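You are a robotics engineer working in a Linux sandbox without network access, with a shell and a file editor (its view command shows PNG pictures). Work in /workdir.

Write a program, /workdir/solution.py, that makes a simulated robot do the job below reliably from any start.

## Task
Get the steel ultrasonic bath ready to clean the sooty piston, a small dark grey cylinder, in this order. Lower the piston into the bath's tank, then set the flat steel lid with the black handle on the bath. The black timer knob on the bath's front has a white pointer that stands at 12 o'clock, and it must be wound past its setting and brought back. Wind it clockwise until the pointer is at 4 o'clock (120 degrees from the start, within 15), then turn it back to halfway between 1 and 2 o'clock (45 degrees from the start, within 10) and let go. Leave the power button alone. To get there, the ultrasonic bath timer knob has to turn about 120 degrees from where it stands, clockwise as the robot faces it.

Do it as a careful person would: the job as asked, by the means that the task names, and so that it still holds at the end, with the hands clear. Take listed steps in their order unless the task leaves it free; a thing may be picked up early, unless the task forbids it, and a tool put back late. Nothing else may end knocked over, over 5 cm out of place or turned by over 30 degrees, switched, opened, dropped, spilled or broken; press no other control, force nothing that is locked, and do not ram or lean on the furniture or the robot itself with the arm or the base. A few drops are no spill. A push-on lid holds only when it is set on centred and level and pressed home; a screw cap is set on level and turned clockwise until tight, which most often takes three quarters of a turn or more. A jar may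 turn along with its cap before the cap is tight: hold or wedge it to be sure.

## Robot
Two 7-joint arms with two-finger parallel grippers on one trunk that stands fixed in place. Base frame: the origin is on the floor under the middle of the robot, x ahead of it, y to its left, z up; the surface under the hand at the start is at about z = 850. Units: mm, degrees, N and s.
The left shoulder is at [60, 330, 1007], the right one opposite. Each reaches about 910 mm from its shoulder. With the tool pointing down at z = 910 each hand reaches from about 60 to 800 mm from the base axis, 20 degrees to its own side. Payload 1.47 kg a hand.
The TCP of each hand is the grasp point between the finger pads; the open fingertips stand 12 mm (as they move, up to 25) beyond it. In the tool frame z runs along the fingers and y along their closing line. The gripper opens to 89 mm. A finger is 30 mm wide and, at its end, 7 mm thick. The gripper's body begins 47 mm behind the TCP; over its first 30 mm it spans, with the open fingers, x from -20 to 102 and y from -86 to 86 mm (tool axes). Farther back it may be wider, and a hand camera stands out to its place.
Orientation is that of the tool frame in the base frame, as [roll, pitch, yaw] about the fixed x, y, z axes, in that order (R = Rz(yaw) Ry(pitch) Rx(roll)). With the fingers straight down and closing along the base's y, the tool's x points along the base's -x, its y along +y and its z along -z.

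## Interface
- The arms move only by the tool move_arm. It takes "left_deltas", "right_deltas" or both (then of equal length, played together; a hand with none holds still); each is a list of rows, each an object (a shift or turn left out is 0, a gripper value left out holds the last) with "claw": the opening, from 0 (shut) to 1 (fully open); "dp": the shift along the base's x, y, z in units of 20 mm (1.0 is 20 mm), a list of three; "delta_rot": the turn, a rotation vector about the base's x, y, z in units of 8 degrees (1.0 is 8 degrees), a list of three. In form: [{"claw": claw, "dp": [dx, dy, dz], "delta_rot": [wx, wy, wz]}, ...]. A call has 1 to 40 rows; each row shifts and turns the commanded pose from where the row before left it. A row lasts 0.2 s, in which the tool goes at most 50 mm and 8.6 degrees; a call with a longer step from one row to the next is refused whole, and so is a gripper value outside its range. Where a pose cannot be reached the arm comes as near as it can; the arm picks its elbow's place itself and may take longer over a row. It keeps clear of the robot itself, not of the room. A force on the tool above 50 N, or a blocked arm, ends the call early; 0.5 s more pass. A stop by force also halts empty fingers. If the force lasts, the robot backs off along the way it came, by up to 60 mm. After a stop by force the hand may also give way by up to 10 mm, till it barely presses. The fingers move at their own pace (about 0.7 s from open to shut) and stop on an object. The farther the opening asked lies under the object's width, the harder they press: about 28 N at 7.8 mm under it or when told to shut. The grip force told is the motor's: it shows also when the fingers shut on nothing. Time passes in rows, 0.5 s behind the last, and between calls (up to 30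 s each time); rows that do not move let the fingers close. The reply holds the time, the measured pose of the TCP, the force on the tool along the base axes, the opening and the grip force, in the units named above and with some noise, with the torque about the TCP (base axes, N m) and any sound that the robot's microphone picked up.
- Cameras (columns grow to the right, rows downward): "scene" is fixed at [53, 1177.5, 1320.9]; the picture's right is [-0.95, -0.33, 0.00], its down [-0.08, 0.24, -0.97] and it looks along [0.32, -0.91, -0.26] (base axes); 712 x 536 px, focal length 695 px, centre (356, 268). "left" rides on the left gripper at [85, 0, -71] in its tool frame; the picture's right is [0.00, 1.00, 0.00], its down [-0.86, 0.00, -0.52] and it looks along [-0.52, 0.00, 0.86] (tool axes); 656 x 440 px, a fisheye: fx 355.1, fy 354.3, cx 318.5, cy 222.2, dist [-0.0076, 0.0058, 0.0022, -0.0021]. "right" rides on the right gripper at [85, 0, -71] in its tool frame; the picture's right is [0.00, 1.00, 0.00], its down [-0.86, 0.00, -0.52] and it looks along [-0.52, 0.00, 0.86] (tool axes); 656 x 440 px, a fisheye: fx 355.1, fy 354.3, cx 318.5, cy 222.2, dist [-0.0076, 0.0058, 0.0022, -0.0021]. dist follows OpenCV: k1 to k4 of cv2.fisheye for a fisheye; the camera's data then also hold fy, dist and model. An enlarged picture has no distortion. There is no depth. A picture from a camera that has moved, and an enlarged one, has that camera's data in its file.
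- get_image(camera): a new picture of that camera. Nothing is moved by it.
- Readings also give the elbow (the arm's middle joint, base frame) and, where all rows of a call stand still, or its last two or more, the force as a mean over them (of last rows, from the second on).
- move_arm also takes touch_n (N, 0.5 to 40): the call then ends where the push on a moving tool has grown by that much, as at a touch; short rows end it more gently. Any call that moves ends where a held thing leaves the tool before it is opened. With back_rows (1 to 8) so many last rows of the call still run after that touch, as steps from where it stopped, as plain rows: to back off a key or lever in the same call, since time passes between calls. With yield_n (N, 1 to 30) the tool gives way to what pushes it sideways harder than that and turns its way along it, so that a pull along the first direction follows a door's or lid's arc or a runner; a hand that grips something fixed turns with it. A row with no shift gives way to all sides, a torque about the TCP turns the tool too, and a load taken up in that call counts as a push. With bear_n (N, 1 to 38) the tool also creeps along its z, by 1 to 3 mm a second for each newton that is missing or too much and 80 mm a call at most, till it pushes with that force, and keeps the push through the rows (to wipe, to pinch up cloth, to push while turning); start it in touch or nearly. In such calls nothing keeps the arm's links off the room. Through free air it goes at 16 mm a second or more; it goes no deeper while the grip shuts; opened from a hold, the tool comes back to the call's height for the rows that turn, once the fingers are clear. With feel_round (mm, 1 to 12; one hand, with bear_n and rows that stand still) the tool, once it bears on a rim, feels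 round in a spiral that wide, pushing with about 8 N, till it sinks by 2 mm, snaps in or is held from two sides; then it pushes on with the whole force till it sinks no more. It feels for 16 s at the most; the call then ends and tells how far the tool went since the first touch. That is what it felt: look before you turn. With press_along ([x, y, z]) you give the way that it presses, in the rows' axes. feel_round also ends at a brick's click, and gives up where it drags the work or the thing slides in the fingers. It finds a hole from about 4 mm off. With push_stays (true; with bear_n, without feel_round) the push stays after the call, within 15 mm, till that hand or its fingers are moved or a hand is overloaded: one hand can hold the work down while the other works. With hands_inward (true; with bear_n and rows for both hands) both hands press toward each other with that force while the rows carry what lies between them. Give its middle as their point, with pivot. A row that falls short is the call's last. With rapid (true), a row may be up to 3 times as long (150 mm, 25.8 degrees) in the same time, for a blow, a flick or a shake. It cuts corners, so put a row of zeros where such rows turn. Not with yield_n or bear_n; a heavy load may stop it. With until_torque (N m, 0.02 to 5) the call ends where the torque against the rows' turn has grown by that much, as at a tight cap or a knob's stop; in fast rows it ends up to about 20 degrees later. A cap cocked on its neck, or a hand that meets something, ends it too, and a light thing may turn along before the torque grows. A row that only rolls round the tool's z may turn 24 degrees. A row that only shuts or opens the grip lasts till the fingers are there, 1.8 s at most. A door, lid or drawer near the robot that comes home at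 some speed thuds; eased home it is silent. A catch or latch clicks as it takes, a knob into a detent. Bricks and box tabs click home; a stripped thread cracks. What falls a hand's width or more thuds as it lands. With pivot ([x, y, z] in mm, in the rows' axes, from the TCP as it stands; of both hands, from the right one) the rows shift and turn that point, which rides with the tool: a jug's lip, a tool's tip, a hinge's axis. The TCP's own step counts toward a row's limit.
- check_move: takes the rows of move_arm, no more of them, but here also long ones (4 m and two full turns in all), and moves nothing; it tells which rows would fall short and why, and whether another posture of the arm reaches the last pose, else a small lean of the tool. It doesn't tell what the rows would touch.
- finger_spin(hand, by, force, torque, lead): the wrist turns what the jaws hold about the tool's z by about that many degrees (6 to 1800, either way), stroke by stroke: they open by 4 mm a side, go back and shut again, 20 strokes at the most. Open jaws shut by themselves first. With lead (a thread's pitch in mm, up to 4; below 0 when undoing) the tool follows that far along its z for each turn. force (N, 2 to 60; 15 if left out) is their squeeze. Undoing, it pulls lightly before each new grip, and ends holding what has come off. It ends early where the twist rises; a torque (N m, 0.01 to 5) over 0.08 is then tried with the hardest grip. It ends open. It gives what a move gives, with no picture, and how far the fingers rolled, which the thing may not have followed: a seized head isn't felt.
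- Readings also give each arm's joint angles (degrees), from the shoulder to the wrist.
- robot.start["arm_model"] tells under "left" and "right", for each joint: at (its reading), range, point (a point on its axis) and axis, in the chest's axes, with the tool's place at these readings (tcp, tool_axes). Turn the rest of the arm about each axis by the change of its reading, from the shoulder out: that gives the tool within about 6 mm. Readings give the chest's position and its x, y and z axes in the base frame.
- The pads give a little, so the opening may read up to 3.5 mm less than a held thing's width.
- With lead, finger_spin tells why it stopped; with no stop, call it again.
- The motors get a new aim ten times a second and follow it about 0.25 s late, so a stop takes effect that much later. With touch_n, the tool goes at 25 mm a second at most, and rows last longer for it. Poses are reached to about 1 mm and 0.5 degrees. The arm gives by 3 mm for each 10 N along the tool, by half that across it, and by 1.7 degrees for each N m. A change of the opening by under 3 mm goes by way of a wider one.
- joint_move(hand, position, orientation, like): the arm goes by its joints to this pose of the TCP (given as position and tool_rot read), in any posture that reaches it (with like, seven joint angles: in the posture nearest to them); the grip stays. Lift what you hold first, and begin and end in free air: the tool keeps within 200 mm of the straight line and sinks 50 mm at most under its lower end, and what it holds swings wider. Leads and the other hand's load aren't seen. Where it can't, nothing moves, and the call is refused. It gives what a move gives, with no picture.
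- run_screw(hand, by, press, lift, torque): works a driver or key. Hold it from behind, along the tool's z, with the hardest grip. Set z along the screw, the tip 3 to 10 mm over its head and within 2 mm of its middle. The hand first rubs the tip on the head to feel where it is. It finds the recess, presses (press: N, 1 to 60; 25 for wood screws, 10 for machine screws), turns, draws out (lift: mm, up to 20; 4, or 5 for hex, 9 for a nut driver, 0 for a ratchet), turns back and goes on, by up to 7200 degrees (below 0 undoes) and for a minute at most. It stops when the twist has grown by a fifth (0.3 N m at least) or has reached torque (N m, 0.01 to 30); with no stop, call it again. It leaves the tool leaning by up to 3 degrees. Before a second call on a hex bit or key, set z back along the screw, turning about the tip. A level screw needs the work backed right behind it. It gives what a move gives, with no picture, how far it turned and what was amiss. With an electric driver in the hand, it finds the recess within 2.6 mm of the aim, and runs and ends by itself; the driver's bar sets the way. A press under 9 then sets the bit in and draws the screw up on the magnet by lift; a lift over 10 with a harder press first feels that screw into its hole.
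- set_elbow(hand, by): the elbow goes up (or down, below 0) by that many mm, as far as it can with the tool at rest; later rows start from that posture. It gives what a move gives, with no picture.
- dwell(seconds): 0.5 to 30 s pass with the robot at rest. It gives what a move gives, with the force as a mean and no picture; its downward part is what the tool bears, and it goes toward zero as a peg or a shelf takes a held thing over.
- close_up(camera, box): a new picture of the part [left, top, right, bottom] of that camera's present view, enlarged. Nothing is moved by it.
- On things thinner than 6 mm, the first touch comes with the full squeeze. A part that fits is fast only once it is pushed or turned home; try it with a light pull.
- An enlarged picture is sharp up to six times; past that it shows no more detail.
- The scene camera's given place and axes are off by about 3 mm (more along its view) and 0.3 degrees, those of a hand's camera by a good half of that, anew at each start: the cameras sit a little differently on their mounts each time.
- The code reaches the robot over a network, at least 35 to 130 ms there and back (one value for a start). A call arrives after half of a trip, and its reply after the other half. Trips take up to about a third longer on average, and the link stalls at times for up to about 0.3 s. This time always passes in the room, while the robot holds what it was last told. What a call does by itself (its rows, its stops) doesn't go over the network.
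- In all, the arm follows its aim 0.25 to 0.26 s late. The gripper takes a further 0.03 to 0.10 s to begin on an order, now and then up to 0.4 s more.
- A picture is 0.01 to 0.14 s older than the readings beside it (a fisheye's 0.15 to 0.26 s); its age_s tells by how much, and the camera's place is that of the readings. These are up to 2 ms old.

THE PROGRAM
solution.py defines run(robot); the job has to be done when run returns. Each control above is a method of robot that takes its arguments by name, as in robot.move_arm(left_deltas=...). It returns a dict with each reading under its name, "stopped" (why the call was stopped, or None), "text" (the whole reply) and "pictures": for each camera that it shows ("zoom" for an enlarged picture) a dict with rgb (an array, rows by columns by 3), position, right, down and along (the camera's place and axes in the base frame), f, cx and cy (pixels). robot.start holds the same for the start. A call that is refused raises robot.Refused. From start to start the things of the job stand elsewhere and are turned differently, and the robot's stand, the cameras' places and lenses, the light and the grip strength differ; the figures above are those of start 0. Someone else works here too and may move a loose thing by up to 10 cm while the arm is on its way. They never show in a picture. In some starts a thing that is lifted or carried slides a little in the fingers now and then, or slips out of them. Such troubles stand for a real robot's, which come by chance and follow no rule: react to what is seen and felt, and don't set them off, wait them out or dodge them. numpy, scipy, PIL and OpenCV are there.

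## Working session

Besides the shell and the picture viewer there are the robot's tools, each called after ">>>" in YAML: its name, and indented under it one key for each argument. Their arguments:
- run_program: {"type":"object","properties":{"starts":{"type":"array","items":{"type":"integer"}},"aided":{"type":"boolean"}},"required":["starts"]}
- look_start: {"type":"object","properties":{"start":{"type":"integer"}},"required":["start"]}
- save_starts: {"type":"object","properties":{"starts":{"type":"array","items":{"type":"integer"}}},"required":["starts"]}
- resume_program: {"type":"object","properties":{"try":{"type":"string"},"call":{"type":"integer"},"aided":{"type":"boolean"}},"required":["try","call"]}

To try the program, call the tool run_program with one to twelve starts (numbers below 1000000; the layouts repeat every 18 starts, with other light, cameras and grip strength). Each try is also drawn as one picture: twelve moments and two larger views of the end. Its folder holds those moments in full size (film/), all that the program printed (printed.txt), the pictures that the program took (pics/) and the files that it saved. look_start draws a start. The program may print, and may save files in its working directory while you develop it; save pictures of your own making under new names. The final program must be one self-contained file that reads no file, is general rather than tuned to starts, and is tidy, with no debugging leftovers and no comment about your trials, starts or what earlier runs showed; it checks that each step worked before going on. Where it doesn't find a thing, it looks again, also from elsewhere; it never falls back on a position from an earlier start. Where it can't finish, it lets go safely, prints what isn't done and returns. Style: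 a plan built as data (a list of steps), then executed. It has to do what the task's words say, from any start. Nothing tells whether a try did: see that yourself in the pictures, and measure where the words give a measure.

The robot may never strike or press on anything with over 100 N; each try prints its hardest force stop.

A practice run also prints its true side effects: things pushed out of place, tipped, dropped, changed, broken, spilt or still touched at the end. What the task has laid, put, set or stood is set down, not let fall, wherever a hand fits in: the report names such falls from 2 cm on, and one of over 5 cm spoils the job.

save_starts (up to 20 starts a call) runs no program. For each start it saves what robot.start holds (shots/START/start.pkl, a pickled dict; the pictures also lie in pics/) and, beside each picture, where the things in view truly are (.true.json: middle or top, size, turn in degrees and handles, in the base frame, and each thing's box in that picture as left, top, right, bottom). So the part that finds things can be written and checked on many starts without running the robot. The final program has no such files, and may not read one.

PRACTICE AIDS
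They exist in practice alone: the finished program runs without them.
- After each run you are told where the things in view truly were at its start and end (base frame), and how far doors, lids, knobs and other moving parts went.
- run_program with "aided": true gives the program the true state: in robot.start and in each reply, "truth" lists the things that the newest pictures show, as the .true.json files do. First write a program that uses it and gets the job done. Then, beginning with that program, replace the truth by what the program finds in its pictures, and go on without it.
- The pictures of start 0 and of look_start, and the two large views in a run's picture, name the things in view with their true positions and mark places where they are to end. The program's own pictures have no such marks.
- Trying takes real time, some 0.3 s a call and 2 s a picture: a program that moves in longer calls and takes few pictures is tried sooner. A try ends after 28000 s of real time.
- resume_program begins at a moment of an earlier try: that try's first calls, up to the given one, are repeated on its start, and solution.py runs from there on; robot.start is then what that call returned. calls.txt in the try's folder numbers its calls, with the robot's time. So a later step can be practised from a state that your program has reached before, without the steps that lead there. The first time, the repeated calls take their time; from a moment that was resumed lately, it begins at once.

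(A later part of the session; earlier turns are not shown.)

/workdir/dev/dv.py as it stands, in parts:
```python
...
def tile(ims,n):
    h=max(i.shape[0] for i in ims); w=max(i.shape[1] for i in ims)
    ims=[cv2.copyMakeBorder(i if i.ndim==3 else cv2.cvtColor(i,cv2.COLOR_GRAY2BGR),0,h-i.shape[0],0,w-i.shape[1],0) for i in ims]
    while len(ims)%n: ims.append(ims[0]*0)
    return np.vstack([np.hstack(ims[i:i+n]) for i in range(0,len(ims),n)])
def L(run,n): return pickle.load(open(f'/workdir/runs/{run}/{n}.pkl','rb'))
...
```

View /workdir/pics/a.png

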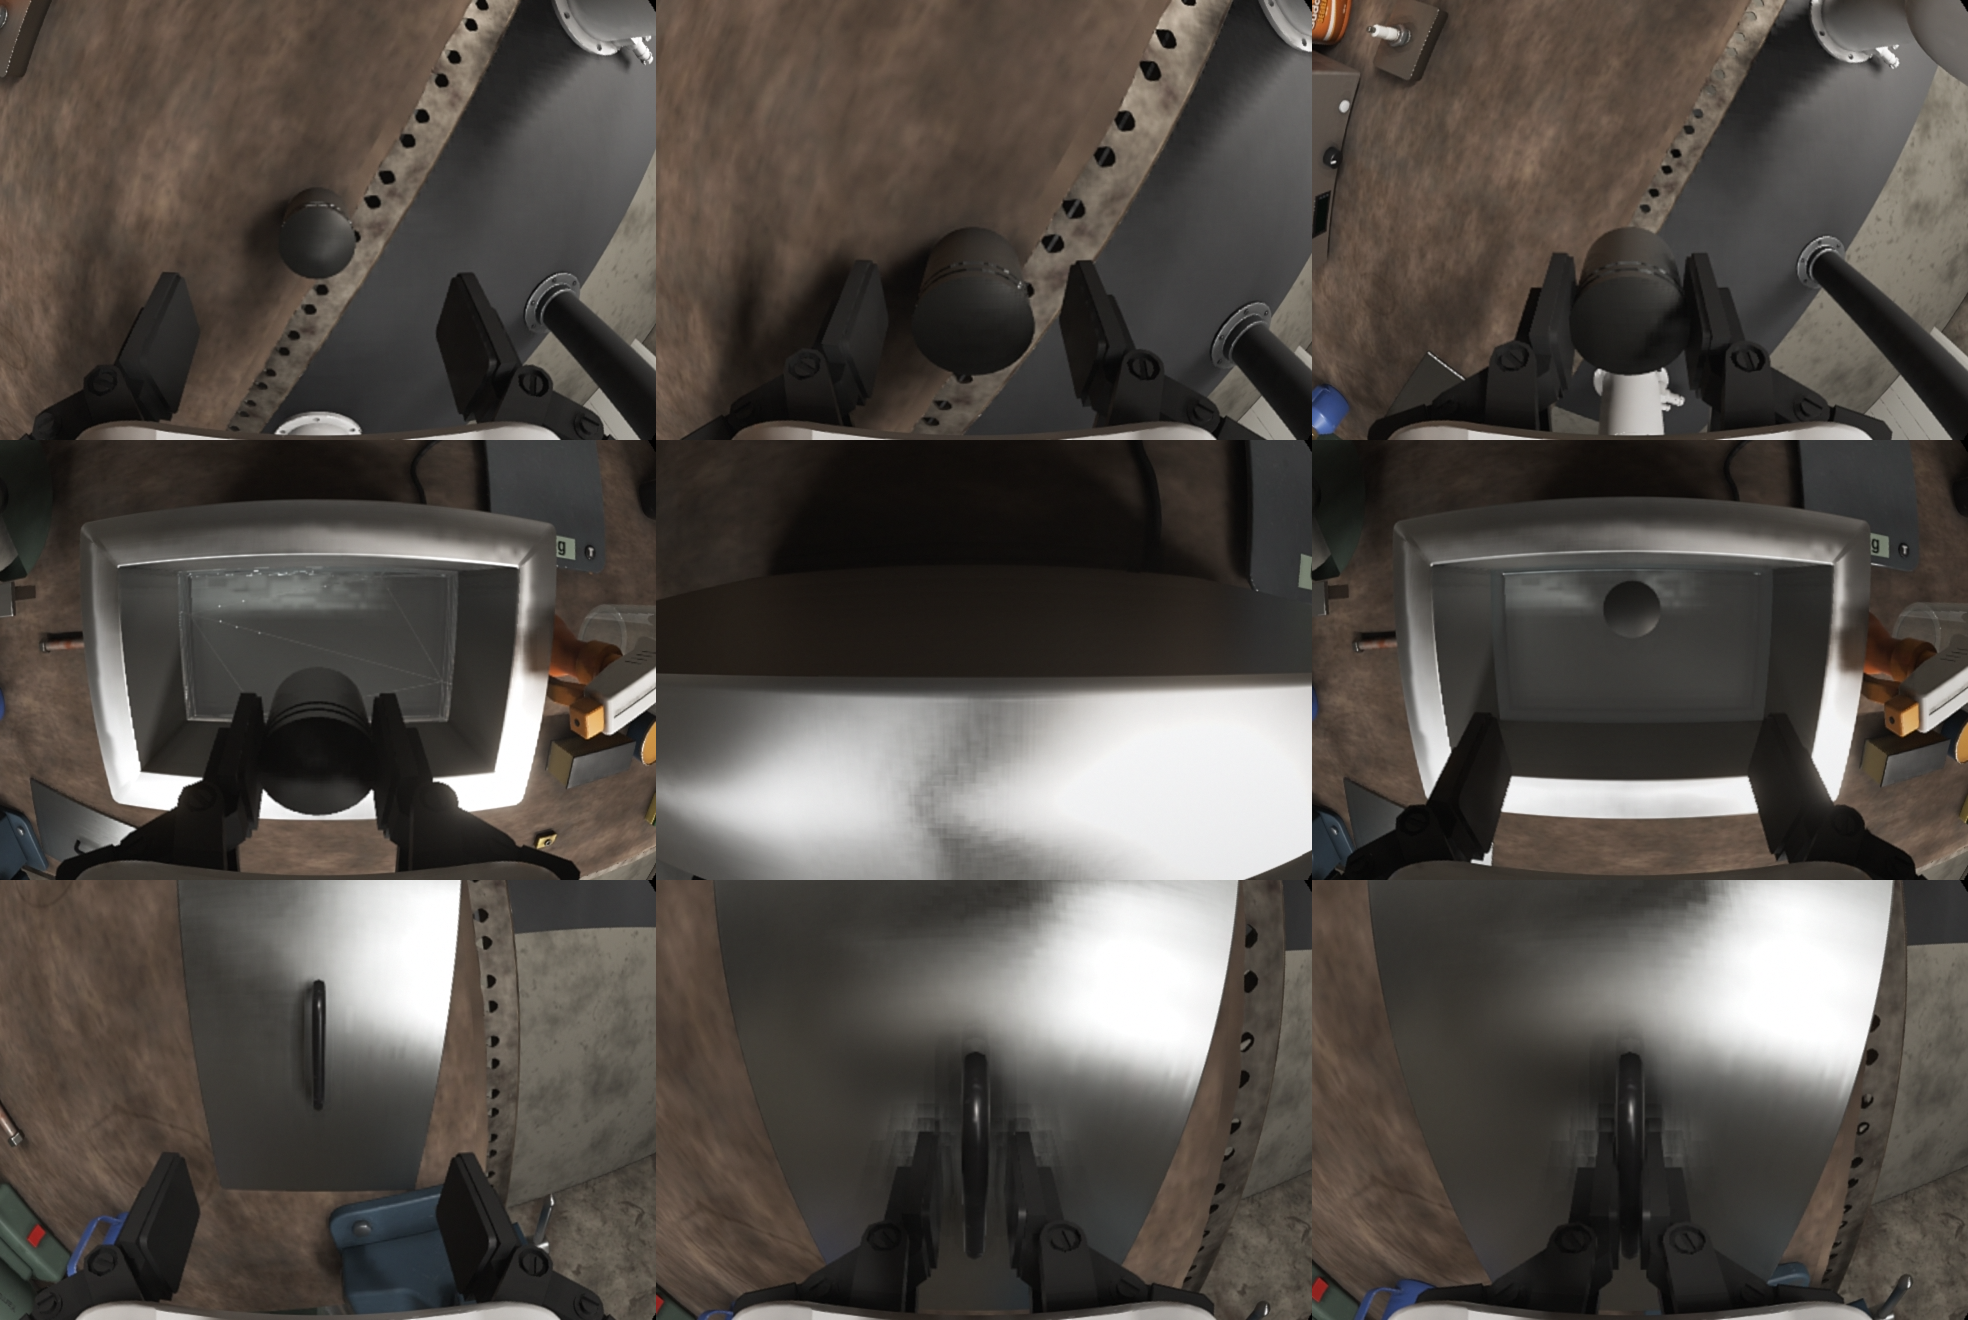

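View /workdir/runs/005_start0/film.png

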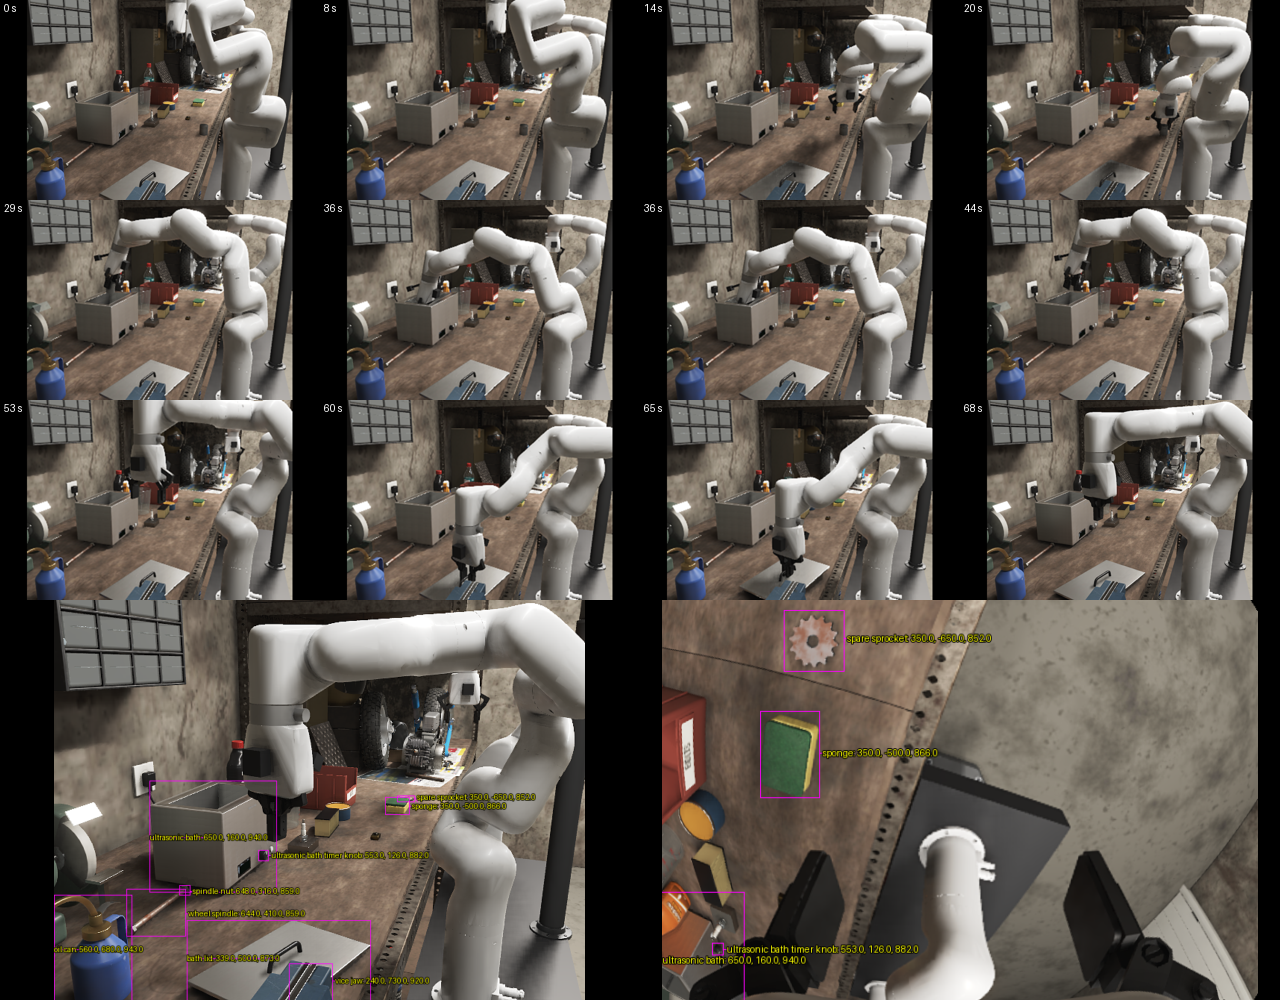

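>>> run_program:
  starts: [3,4,10]
  aided: true

```text
start 3: the program ran to its end; ended at 162 s after 102 calls; force stops 0; side effects: none; picture: runs/006_start3/film.png
truly, at the start (base frame, mm): sooty piston middle [529.0, -73.0, 873.0], turned 54.0 degrees; bath lid middle [560.0, 333.0, 866.0], turned 19.0 degrees; ultrasonic bath middle [750.0, 60.0, 940.0], turned -90.0 degrees; ultrasonic bath timer knob middle [653.0, 26.0, 882.0], turned to 0.0 degrees (shut 0.0, open 270.0); brass jet block middle [450.0, -280.0, 858.0], turned -90.0 degrees; new spark plug middle [610.0, -130.0, 894.0], turned -90.0 degrees; degreaser bottle trigger middle [740.0, -91.0, 1030.0], turned to -0.0 degrees (shut 0.0, open 20.0); new air filter middle [600.0, -300.0, 877.0], turned -86.0 degrees
truly, at the end (base frame, mm): bath lid middle [751.0, 61.0, 1046.0], turned 89.0 degrees; ultrasonic bath middle [749.0, 60.0, 940.0], turned -90.0 degrees; ultrasonic bath timer knob middle [653.0, 26.0, 882.0], turned to 53.9 degrees (shut 0.0, open 270.0); sponge middle [450.0, -600.0, 866.0]; spare sprocket middle [450.0, -750.0, 852.0], turned -90.0 degrees
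truly, parts that move: ultrasonic bath timer knob turns from 0 (shut) to 270 (open) degrees: 0 at the start, 0 to 120.4 on the way, 53.9 at the end; degreaser bottle trigger turns from 0 (shut) to 20 (open) degrees: -0 at the start, -0 to -0 on the way, -0 at the end; ultrasonic bath power button slides from 0 (shut) to 2 (open) mm: -0 at the start, -0 to -0 on the way, -0 at the end; kitchen scale tare button slides from 0 (shut) to 2 (open) mm: -0 at the start, -0 to -0 on the way, -0 at the end; bottom third small-parts cabinet drawer slides from 0 (shut) to 125 (open) mm: 0 at the start, 0 to 0 on the way, 0 at the end; bottom second small-parts cabinet drawer slides from 0 (shut) to 125 (open) mm: 0 at the start, 0 to 0 on the way, 0 at the end; bottom right small-parts cabinet drawer slides from 0 (shut) to 125 (open) mm: 0 at the start, 0 to 0 on the way, 0 at the end; vice jaw slides from 0 (shut) to 80 (open) mm: 0 at the start, 0 to 0 on the way, 0 at the end
.01, -0.02] w31.8 g0.0 q[ 36.  28. -10. 105. -92.   3. -52.]  []
 123.4 r 13  p[629.6  29.7 892.4] F[0.2 0.4 0.4] M[0.01, -0.03, 0.03] w31.8 g0.1 q[  44.   32.   -3.   96.  -64.   45. -101.]  []
 124.4 r 1  p[629.6  29.7 892.3] F[0.4 0.2 1.1] M[0.02, -0.06, -0.04] w22.8 g27.7 q[  44.   32.   -3.   96.  -64.   45. -101.]  []
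grip [-0.7 -0.5 -0.7]
 128.8 r 13  p[629.4  22.2 892.3] F[-2.3 -1.8  0.1] M[0.0, -0.1, 0.12] w22.8 g27.8 q[ 38.  28. -13. 105. -92.   2. -51.]  [('heard', 'click')]
120.0
 130.9 r 1  p[630.3  22.6 892.5] F[-0.9 -0.1  0.1] M[0.0, 0.02, 0.02] w32.1 g0.0 q[ 38.  28. -12. 105. -91.   2. -51.]  []
 132.1 r 3  p[630.   23.2 892.3] F[-0.6  0.3  0.4] M[-0.01, -0.01, 0.02] w32.1 g0.0 q[ 38.  28. -12. 106. -88.   3. -56.]  []
 133.1 r 1  p[630.   22.8 892.1] F[ 0.1 -1.4  0. ] M[-0.02, -0.03, -0.01] w22.6 g27.8 q[ 38.  28. -12. 106. -88.   3. -56.]  []
grip [-0.9 -3.8  0.5]
 137.2 r 12  p[630.1  29.2 891.9] F[ 1.2  0.2 -0.2] M[0.0, -0.07, -0.18] w22.6 g27.9 q[  43.   32.   -2.   96.  -64.   44. -100.]  [('heard', 'click')]
83.1
 139.4 r 1  p[630.   29.2 891.9] F[ 0.6 -0.5  0.3] M[0.01, -0.03, 0.02] w31.3 g0.1 q[  43.   32.   -2.   96.  -64.   44. -100.]  []
 142.3 r 12  p[630.4  22.6 892.4] F[1.  0.6 0.2] M[-0.01, 0.0, -0.01] w31.3 g0.0 q[ 41.  28. -15. 106. -88.   2. -54.]  []
 143.5 r 1  p[630.3  22.2 892.1] F[-0.5 -0.8  0.1] M[0.0, -0.01, 0.0] w22.7 g28.2 q[ 41.  28. -15. 106. -88.   2. -55.]  []
grip [ 1.1 -0.7  0.3]
 147.7 r 12  p[630.1  29.2 891.9] F[-0.3  0.1 -0.3] M[0.01, -0.06, -0.2] w22.7 g28.0 q[  45.   32.   -4.   97.  -63.   43. -100.]  []
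53.9
 149.8 r 1  p[630.1  29.2 891.8] F[ 1.4 -0.2  0.3] M[0.02, 0.02, -0.01] w31.6 g0.2 q[  45.   32.   -4.   97.  -63.   43. -100.]  []
 152.8 r 12  p[585.9  27.  892.9] F[0.8 0.2 0.4] M[-0.04, 0.02, -0.04] w31.6 g0.1 q[ 43.  22.  -6. 112. -72.  25. -80.]  []
{'name': 'ultrasonic bath timer knob', 'centre': [653.0, 26.0, 882.0], 'handles': [[652.0, 26.0, 882.0]], 'moves': 'turns', 'axis': [1.0, 0.0, 0.0], 'pivot': [661.0, 26.0, 882.0], 'now': 53.9, 'shut_open': [0.0, 270.0]}
 155.2 r 9  p[ 529.8   27.1 1140.3] F[ 0.1 -0.8  0.5] M[0.02, 0.01, 0.01] w31.6 g0.0 q[  43.   -1.    3.  105.  -42.   50. -114.]  []
 158.3 r joint [ 11. -30.  -0. 115.   0.  96.   0.] p[ 359.7 -269.9 1149.5] F[-0.3 -0.3 -0.4] M[0.01, 0.01, -0.01] w31.6 g0.0 q[ 12. -31.  -0. 115.  -0.  96.   0.]  []
 161.5 r 13  p[ 170.2 -630.3 1150.6] F[-0.1 -1.3 -0.1] M[0.02, 0.02, -0.03] w31.6 g0.0 q[-21. -35. -31. 112. -17.  99.  20.]  []

start 4: the program ran to its end; ended at 156 s after 100 calls; force stops 0; side effects: none; picture: runs/006_start4/film.png
truly, at the start (base frame, mm): sooty piston middle [544.0, -146.0, 873.0], turned 86.0 degrees; bath lid middle [476.0, 157.0, 866.0], turned -12.0 degrees; ultrasonic bath middle [749.0, -40.0, 940.0], turned -90.0 degrees; ultrasonic bath timer knob middle [653.0, -74.0, 882.0], turned to 0.0 degrees (shut 0.0, open 270.0); brass jet block middle [450.0, -380.0, 858.0], turned -90.0 degrees; new spark plug middle [610.0, -230.0, 894.0], turned -90.0 degrees
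truly, at the end (base frame, mm): sooty piston middle [474.0, -191.0, 873.0], turned 81.0 degrees; bath lid middle [750.0, -40.0, 1046.0], turned -89.0 degrees; ultrasonic bath middle [749.0, -40.0, 940.0], turned -90.0 degrees; ultrasonic bath timer knob middle [653.0, -74.0, 882.0], turned to 53.5 degrees (shut 0.0, open 270.0); vice screw bar middle [265.0, 530.0, 896.0], turned to 0.0 degrees (shut 0.0, open 200.0); vice jaw middle [340.0, 530.0, 920.0], slid to 0.0 (shut 0.0, open 80.0); sponge middle [450.0, -700.0, 866.0]
truly, parts that move: ultrasonic bath timer knob turns from 0 (shut) to 270 (open) degrees: 0 at the start, 0 to 119.7 on the way, 53.5 at the end; vice jaw slides from 0 (shut) to 80 (open) mm: 0 at the start, 0 to 0 on the way, 0 at the end; vice screw bar turns from 0 (shut) to 200 (open) degrees: 0 at the start, 0 to 0 on the way, 0 at the end; degreaser bottle trigger turns from 0 (shut) to 20 (open) degrees: -0 at the start, -0 to -0 on the way, -0 at the end; ultrasonic bath power button slides from 0 (shut) to 2 (open) mm: -0 at the start, -0 to -0 on the way, -0 at the end; kitchen scale tare button slides from 0 (shut) to 2 (open) mm: -0 at the start, -0 to -0 on the way, -0 at the end; bottom third small-parts cabinet drawer slides from 0 (shut) to 125 (open) mm: 0 at the start, 0 to 0 on the way, 0 at the end; bottom second small-parts cabinet drawer slides from 0 (shut) to 125 (open) mm: 0 at the start, 0 to 0 on the way, 0 at the end
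.   22.    4.  110. -122.    0.  -32.]  []
 118.5 r 13  p[629.3 -70.3 892.3] F[ 0.2 -0.6  0.1] M[-0.02, -0.01, -0.03] w32.3 g0.0 q[ 42.  23. -10. 112. -71.  34. -98.]  []
 119.5 r 1  p[629.3 -70.4 892.2] F[-0.4 -1.2  1.3] M[-0.05, 0.1, 0.1] w22.8 g24.4 q[ 42.  23. -10. 112. -71.  34. -98.]  []
grip [-0.2 -0.9  0.3]
 123.8 r 13  p[629.1 -77.8 892.3] F[-2.3 -2.2  0.7] M[-0.04, -0.04, -0.04] w22.8 g23.9 q[  19.   22.   -1.  109. -128.   -1.  -25.]  [('heard', 'click')]
119.6
 125.8 r 1  p[630.3 -77.5 892.3] F[-0.3 -0.1  0.1] M[0.03, 0.01, -0.01] w32.3 g0.1 q[  19.   22.   -1.  109. -127.   -1.  -25.]  []
 127.0 r 3  p[630.3 -77.3 892.4] F[ 0.5  0.2 -0.2] M[0.0, 0.0, 0.0] w32.3 g0.0 q[  26.   22.   -8.  109. -123.   -2.  -29.]  []
 128.0 r 1  p[630.3 -77.7 892.2] F[-0.9 -0.7  0.6] M[-0.04, 0.04, 0.0] w22.9 g23.8 q[  26.   22.   -8.  109. -123.   -2.  -29.]  []
grip [-0.9 -1.6  0.7]
 132.1 r 12  p[629.8 -70.7 892.2] F[-0.3  0.7  0.4] M[0.01, 0.1, 0.13] w22.9 g23.7 q[ 52.  24. -23. 112. -67.  29. -98.]  [('heard', 'click')]
82.5
 134.2 r 1  p[629.6 -70.3 892.5] F[-0.1  0.2 -0.1] M[0.03, -0.02, 0.03] w31.6 g0.0 q[ 52.  24. -23. 112. -66.  29. -99.]  []
 137.1 r 12  p[630.4 -77.4 892.5] F[-0.2 -0.2  0.2] M[0.04, 0.0, 0.01] w31.6 g0.1 q[  27.   22.  -10.  109. -125.   -3.  -27.]  []
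 138.1 r 1  p[630.6 -77.5 892.6] F[ 2.3 -0.4  0.4] M[0.02, 0.05, 0.0] w22.9 g24.3 q[  27.   22.  -10.  108. -125.   -3.  -26.]  []
grip [ 1.3 -1.4  1.1]
 142.2 r 12  p[630.4 -70.7 892.9] F[ 2.4 -1.8  1.3] M[-0.03, 0.01, 0.01] w22.9 g23.8 q[  56.   24.  -28.  113.  -64.   27. -100.]  []
53.5
 144.3 r 1  p[629.5 -70.2 892.2] F[-0.8 -0.2  0.5] M[-0.06, 0.01, 0.01] w31.5 g0.0 q[  56.   24.  -28.  113.  -64.   27. -100.]  []
 147.2 r 12  p[584.6 -73.5 893.1] F[-0.4 -0.7 -0.4] M[-0.01, -0.02, -0.03] w31.5 g0.1 q[ 58.  15. -33. 124. -78.  12. -78.]  []
{'name': 'ultrasonic bath timer knob', 'centre': [653.0, -74.0, 882.0], 'handles': [[651.0, -74.0, 882.0]], 'moves': 'turns', 'axis': [1.0, 0.0, 0.0], 'pivot': [661.0, -74.0, 882.0], 'now': 53.5, 'shut_open': [0.0, 270.0]}
 149.7 r 9  p[ 529.5  -73.1 1141.1] F[ 0.1 -0.1  1.1] M[0.02, -0.01, -0.01] w31.5 g0.0 q[  65.  -16.  -25.  119.  -47.   48. -117.]  []
 152.9 r joint [ 11. -30.   0. 115.  -0.  96.  -0.] p[ 360.  -270.1 1149.9] F[-0.2 -0.2  0. ] M[0.01, 0.0, 0.0] w31.5 g0.2 q[ 11. -30.   0. 115.  -0.  96.   0.]  []
 156.0 r 13  p[ 170.4 -630.  1150.3] F[ 0.7  0.5 -0.5] M[0.01, -0.04, 0.03] w31.5 g0.0 q[-20. -36. -31. 112. -18.  99.  21.]  []

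start 10: the program ran to its end; ended at 160 s after 100 calls; force stops 0; side effects: none; picture: runs/006_start10/film.png
truly, at the start (base frame, mm): sooty piston middle [561.0, 161.0, 873.0], turned -23.0 degrees; bath lid middle [183.0, 607.0, 866.0], turned -20.0 degrees; ultrasonic bath middle [488.0, 714.0, 940.0], turned -45.0 degrees; ultrasonic bath timer knob middle [443.0, 622.0, 882.0], turned to 0.0 degrees (shut 0.0, open 270.0); degreaser bottle trigger middle [587.0, 600.0, 1030.0], turned to -0.0 degrees (shut 0.0, open 20.0); new spark plug middle [523.0, 481.0, 894.0], turned -45.0 degrees; ultrasonic bath power button middle [491.0, 583.0, 876.0], slid to -0.0 (shut 0.0, open 2.0); spark plug stand middle [523.0, 481.0, 861.0], turned -45.0 degrees; degreaser bottle middle [615.0, 587.0, 962.0], turned -25.0 degrees
truly, at the end (base frame, mm): bath lid middle [488.0, 714.0, 1046.0], turned -45.0 degrees; ultrasonic bath middle [488.0, 714.0, 940.0], turned -45.0 degrees; ultrasonic bath timer knob middle [443.0, 622.0, 882.0], turned to 53.1 degrees (shut 0.0, open 270.0); spindle nut middle [376.0, 823.0, 859.0], turned -145.0 degrees; wheel spindle middle [307.0, 887.0, 859.0], turned -43.0 degrees; ultrasonic bath power button middle [491.0, 583.0, 876.0], slid to -0.0 (shut 0.0, open 2.0)
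truly, parts that move: ultrasonic bath timer knob turns from 0 (shut) to 270 (open) degrees: 0 at the start, 0 to 119.4 on the way, 53.1 at the end; degreaser bottle trigger turns from 0 (shut) to 20 (open) degrees: -0 at the start, -0 to -0 on the way, -0 at the end; ultrasonic bath power button slides from 0 (shut) to 2 (open) mm: -0 at the start, -0 to -0 on the way, -0 at the end; bottom third small-parts cabinet drawer slides from 0 (shut) to 125 (open) mm: 0 at the start, 0 to 0 on the way, 0 at the end; bottom second small-parts cabinet drawer slides from 0 (shut) to 125 (open) mm: 0 at the start, 0 to 0 on the way, 0 at the end; bottom right small-parts cabinet drawer slides from 0 (shut) to 125 (open) mm: 0 at the start, 0 to 0 on the way, 0 at the end; kitchen scale tare button slides from 0 (shut) to 2 (open) mm: -0 at the start, -0 to -0 on the way, -0 at the end; third third small-parts cabinet drawer slides from 0 (shut) to 125 (open) mm: 0 at the start, 0 to 0 on the way, 0 at the end
.]  []
 119.5 l 13  p[425.6 609.1 892.8] F[ 0.2  0.7 -0.7] M[-0.02, 0.0, -0.01] w32.1 g0.1 q[ -71.    2.   13.  149.  -76.  -24. -104.]  []
 120.7 l 1  p[425.6 609.6 893.5] F[2.4 0.7 0.9] M[-0.02, -0.01, 0.0] w23.2 g28.0 q[ -71.    2.   12.  148.  -78.  -24. -102.]  []
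grip [2.3 0.  1. ]
 125.1 l 13  p[431.4 603.6 893.5] F[ 0.9 -1.7  3.1] M[-0.03, 0.04, -0.04] w23.2 g27.3 q[ -60.   -8.   26.  147.  -79.   20. -103.]  [('heard', 'click')]
119.4
 127.3 l 1  p[431.2 603.5 892.5] F[0.1 0.6 0.2] M[0.03, 0.03, -0.02] w31.4 g0.1 q[ -60.   -7.   26.  147.  -79.   20. -102.]  []
 128.5 l 3  p[431. 604. 893.] F[ 0.3  0.1 -0.5] M[0.01, 0.0, 0.01] w31.4 g0.1 q[ -60.   -8.   26.  147.  -78.   19. -103.]  []
 129.6 l 1  p[431. 604. 893.] F[-0.5  0.  -0.1] M[-0.03, -0.01, -0.02] w23.1 g28.4 q[ -60.   -8.   26.  147.  -78.   19. -103.]  []
grip [ 0.4 -0.1 -0.5]
 133.8 l 12  p[425.8 609.1 893. ] F[-1.1  0.2 -0.6] M[-0.02, 0.04, 0.02] w23.1 g28.3 q[ -70.    1.   12.  148.  -78.  -23. -102.]  [('heard', 'click')]
82.1
 136.0 l 1  p[425.9 608.9 892.9] F[-0.2 -0.3 -0.1] M[-0.01, -0.02, -0.02] w32.0 g0.1 q[ -70.    1.   12.  148.  -78.  -23. -102.]  []
 139.0 l 12  p[430.5 603.8 892.8] F[ 0.7  0.  -0.5] M[0.01, 0.01, -0.01] w32.0 g0.0 q[ -60.   -8.   26.  147.  -79.   19. -102.]  []
 140.2 l 1  p[430.6 603.5 892.8] F[ 0.4 -0.2 -0.4] M[-0.07, 0.05, -0.04] w23.2 g27.8 q[ -60.   -8.   26.  147.  -79.   19. -102.]  []
grip [ 1.  -1.3  0. ]
 144.4 l 12  p[425.6 608.7 892.9] F[ 0.1  0.6 -0.8] M[-0.03, 0.03, 0.01] w23.2 g27.7 q[ -70.    1.   12.  149.  -77.  -23. -104.]  []
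53.1
 146.8 l 1  p[425.6 608.7 893. ] F[ 0.  -0.5 -0.5] M[-0.01, -0.03, -0.02] w32.0 g0.0 q[ -70.    1.   12.  149.  -77.  -23. -104.]  []
 149.9 l 12  p[397.  574.6 893.4] F[ 0.3 -0.4  0.4] M[-0.01, -0.01, -0.06] w32.0 g0.0 q[ -62.  -15.   15.  159.  -70.   -5. -109.]  []
{'name': 'ultrasonic bath timer knob', 'centre': [443.0, 622.0, 882.0], 'handles': [[442.0, 621.0, 882.0]], 'moves': 'turns', 'axis': [0.71, 0.71, 0.0], 'pivot': [449.0, 628.0, 882.0], 'now': 53.1, 'shut_open': [0.0, 270.0]}
 152.6 l 9  p[ 356.5  535.5 1141.3] F[ 0.4  0.4 -0.5] M[0.0, 0.02, -0.06] w32.0 g0.1 q[ -14.  -52.  -10.  143.  -27.   55. -149.]  []
 156.4 l joint [ 11. -31.  -0. 115.  -0.  96.  -0.] p[ 359.9  270.  1149.7] F[-0.3 -0.1  0.3] M[0.0, 0.04, -0.01] w32.0 g0.0 q[ 11. -31.   0. 115.   0.  96.  -0.]  []
 159.6 l 13  p[ 168.9  629.9 1149.8] F[ 0.1 -1.   0.3] M[0.02, 0.05, 0.01] w32.0 g0.0 q[-21. -36. -31. 112. -18.  99.  21.]  []
```

```bash
cd /workdir; grep -n "" runs/006_start3/printed.txt | sed -n '58,100p' | cut -c1-170; grep -n "sooty" runs/006_start4/printed.txt | cut -c1-100;  cd dev; ls ../runs/006_start3/*.pkl | xargs -n1 basename | tr '\n' ' '; python3 -c "
from dv import *
import glob
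r='006_start3'
ks=sorted(glob.glob('../runs/006_start3/k_1*.pkl'))
ks=[k.split('/')[-1][:-4] for k in ks]
cv2.imwrite('../pics/a.png',tile([L(r,n)['pic']['rgb'][:,:,::-1] if 'z' not in n else cv2.resize(L(r,n)['pic']['rgb'][...,::-1],(440,440)) for n in ['l_over','l_after','k_look','k_lookz','k_take',ks[0],ks[2],ks[-1],'k_endz']],3))"
```

```text
58:  79.2 l 1  p[ 729.8   59.9 1103.7] F[ 0.2  0.7 -0.3] M[-0.01, 0.01, 0.03] w88.8 g0.1 q[ 19.  39.  13.  48. -20.  73. 120.]  []
59:  80.8 l 5  p[ 696.    59.8 1175.3] F[ 0.1 -0.3  0.3] M[-0.02, -0.01, -0.02] w88.8 g0.1 q[ 22.  38.  12.  36. -19.  85. 118.]  []
60:{'name': 'bath lid', 'centre': [751.0, 61.0, 1046.0], 'size': [262.0, 168.0, 31.0], 'yaw': 89.0, 'tilt': 0, 'foot_top_z': [1030.0, 1061.0], 'handles': [[751.0, 61.0, 1
61:  82.9 l 7  p[ 535.5   84.9 1167.5] F[0.7 0.1 0.1] M[-0.04, 0.0, 0.0] w88.8 g0.0 q[ 17.  -4.  15.  96. -12.  68. 124.]  []
62:   way right (180, 45) score 2.00 clear 12.0 margin 62 [  40.   -1.    6.  105.  -42.   50. -113.]
63:   way right (180, 52) score 2.00 clear 12.0 margin 54 [  41.    1.    4.  100.  -32.   55. -121.]
64:   way left (180, 45) score 2.00 clear 12.0 margin 57 [  33.   -9.    7.  114.  -39.   45. -118.]
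65:  86.5 l joint [ 11. -30.   0. 115.   0.  96.   0.] p[ 359.5  270.2 1149.6] F[-0.2  0.4  0.5] M[0.03, 0.01, 0.04] w88.8 g0.2 q[ 11. -31.  -0. 115.   0.  96.  -0.]  []
66:  89.7 l 13  p[ 170.5  629.2 1150.5] F[-0.8  0.  -0.1] M[0.01, -0.01, 0.03] w88.8 g0.1 q[-20. -36. -31. 112. -18.  99.  21.]  []
67:  93.0 r joint [  40.   -1.    6.  105.  -42.   50. -113.] p[ 530.3   26.  1139.8] F[ 0.  -0.2  0.1] M[-0.02, -0.01, 0.01] w88.9 g0.1 q[  34.   -2.   12.  106.  -42.  
68:   check: every row is in reach
69:  95.5 r 9  p[585.2  26.7 893.1] F[ 0.2  0.  -0.3] M[-0.02, -0.01, 0.02] w88.9 g0.1 q[ 38.  22.   0. 112. -74.  27. -79.]  []
70:  96.8 r 1  p[585.1  26.7 893.2] F[ 0.4  0.  -0.1] M[0.0, -0.01, -0.03] w32.0 g0.2 q[ 38.  22.   0. 112. -74.  27. -79.]  []
71:  99.8 r 12 {'touch_n': 5.0} p[630.8  26.4 892.7] F[-0.5  0.  -0.1] M[0.02, 0.0, 0.03] w32.0 g0.1 q[ 35.  28.   0. 104. -70.  25. -85.]  []
72:touch False
73: 102.1 r 8  p[629.7  29.6 892.3] F[ 0.9 -0.4  0.6] M[-0.03, 0.01, 0.02] w32.0 g0.0 q[  40.   33.    2.   96.  -66.   46. -100.]  []
74: 103.2 r 1  p[629.7  29.7 892.2] F[ 0.1  0.7 -0.2] M[0.04, 0.08, 0.05] w23.2 g27.5 q[  40.   33.    2.   96.  -66.   46. -100.]  []
75:grip [0.2 0.2 0. ]
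76: 107.5 r 13  p[629.7  22.2 892.2] F[-0.7  0.4  0.6] M[0.0, -0.01, -0.14] w23.2 g27.8 q[ 33.  27.  -6. 105. -94.   4. -50.]  []
77:40.0
78: 109.6 r 1  p[630.   22.4 892.4] F[ 0.1 -0.3 -0.9] M[0.0, -0.02, -0.02] w31.4 g0.0 q[ 33.  27.  -6. 105. -94.   4. -50.]  []
79: 112.8 r 13  p[629.8  30.5 892.5] F[ 0.  -0.6  0.2] M[-0.03, 0.01, 0.01] w31.4 g0.2 q[  42.   33.   -0.   96.  -65.   46. -101.]  []
80: 113.8 r 1  p[629.8  29.4 892.3] F[-0.9 -0.6  0.3] M[0.06, 0.12, 0.16] w23.1 g27.9 q[  42.   33.   -0.   96.  -65.   45. -100.]  []
81:grip [-0.7 -0.1 -0.5]
82: 118.1 r 13  p[629.7  22.3 892.4] F[-2.1 -1.7 -0.1] M[-0.02, 0.0, -0.2] w23.1 g28.0 q[ 36.  28. -10. 106. -92.   3. -52.]  []
83:79.9
84: 120.2 r 1  p[630.8  22.9 892.2] F[-0.8  0.1  0.1] M[0.02, -0.01, -0.02] w31.8 g0.0 q[ 36.  28. -10. 105. -92.   3. -52.]  []
85: 123.4 r 13  p[629.6  29.7 892.4] F[0.2 0.4 0.4] M[0.01, -0.03, 0.03] w31.8 g0.1 q[  44.   32.   -3.   96.  -64.   45. -101.]  []
86: 124.4 r 1  p[629.6  29.7 892.3] F[0.4 0.2 1.1] M[0.02, -0.06, -0.04] w22.8 g27.7 q[  44.   32.   -3.   96.  -64.   45. -101.]  []
87:grip [-0.7 -0.5 -0.7]
88: 128.8 r 13  p[629.4  22.2 892.3] F[-2.3 -1.8  0.1] M[0.0, -0.1, 0.12] w22.8 g27.8 q[ 38.  28. -13. 105. -92.   2. -51.]  [('heard', 'click')]
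89:120.0
90: 130.9 r 1  p[630.3  22.6 892.5] F[-0.9 -0.1  0.1] M[0.0, 0.02, 0.02] w32.1 g0.0 q[ 38.  28. -12. 105. -91.   2. -51.]  []
91: 132.1 r 3  p[630.   23.2 892.3] F[-0.6  0.3  0.4] M[-0.01, -0.01, 0.02] w32.1 g0.0 q[ 38.  28. -12. 106. -88.   3. -56.]  []
92: 133.1 r 1  p[630.   22.8 892.1] F[ 0.1 -1.4  0. ] M[-0.02, -0.03, -0.01] w22.6 g27.8 q[ 38.  28. -12. 106. -88.   3. -56.]  []
93:grip [-0.9 -3.8  0.5]
94: 137.2 r 12  p[630.1  29.2 891.9] F[ 1.2  0.2 -0.2] M[0.0, -0.07, -0.18] w22.6 g27.9 q[  43.   32.   -2.   96.  -64.   44. -100.]  [('heard', 'click')]
95:83.1
96: 139.4 r 1  p[630.   29.2 891.9] F[ 0.6 -0.5  0.3] M[0.01, -0.03, 0.02] w31.3 g0.1 q[  43.   32.   -2.   96.  -64.   44. -100.]  []
97: 142.3 r 12  p[630.4  22.6 892.4] F[1.  0.6 0.2] M[-0.01, 0.0, -0.01] w31.3 g0.0 q[ 41.  28. -15. 106. -88.   2. -54.]  []
98: 143.5 r 1  p[630.3  22.2 892.1] F[-0.5 -0.8  0.1] M[0.0, -0.01, 0.0] w22.7 g28.2 q[ 41.  28. -15. 106. -88.   2. -55.]  []
99:grip [ 1.1 -0.7  0.3]
100: 147.7 r 12  p[630.1  29.2 891.9] F[-0.3  0.1 -0.3] M[0.01, -0.06, -0.2] w22.7 g28.0 q[  45.   32.   -4.   97.  -63.   43. -100.]  []
9:{'name': 'sooty piston', 'centre': [544.0, -146.0, 873.0], 'size': [40.0, 40.0, 47.0], 'yaw': 86.0
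18:{'name': 'sooty piston', 'centre': [474.0, -191.0, 873.0], 'size': [40.0, 40.0, 47.0], 'yaw': 81.
26:{'name': 'sooty piston', 'centre': [474.0, -191.0, 873.0], 'size': [40.0, 40.0, 47.0], 'yaw': 81.
29:{'name': 'sooty piston', 'centre': [474.0, -191.0, 873.0], 'size': [40.0, 40.0, 47.0], 'yaw': 81.
k_109.pkl k_119.pkl k_130.pkl k_138.pkl k_149.pkl k_endz.pkl k_look.pkl k_lookz.pkl k_take.pkl l_after.pkl l_clear.pkl l_front.pkl l_hover.pkl l_over.pkl l_take.pkl p_after.pkl p_hover.pkl p_lift.pkl p_over.pkl p_put.pkl p_take.pkl 
```

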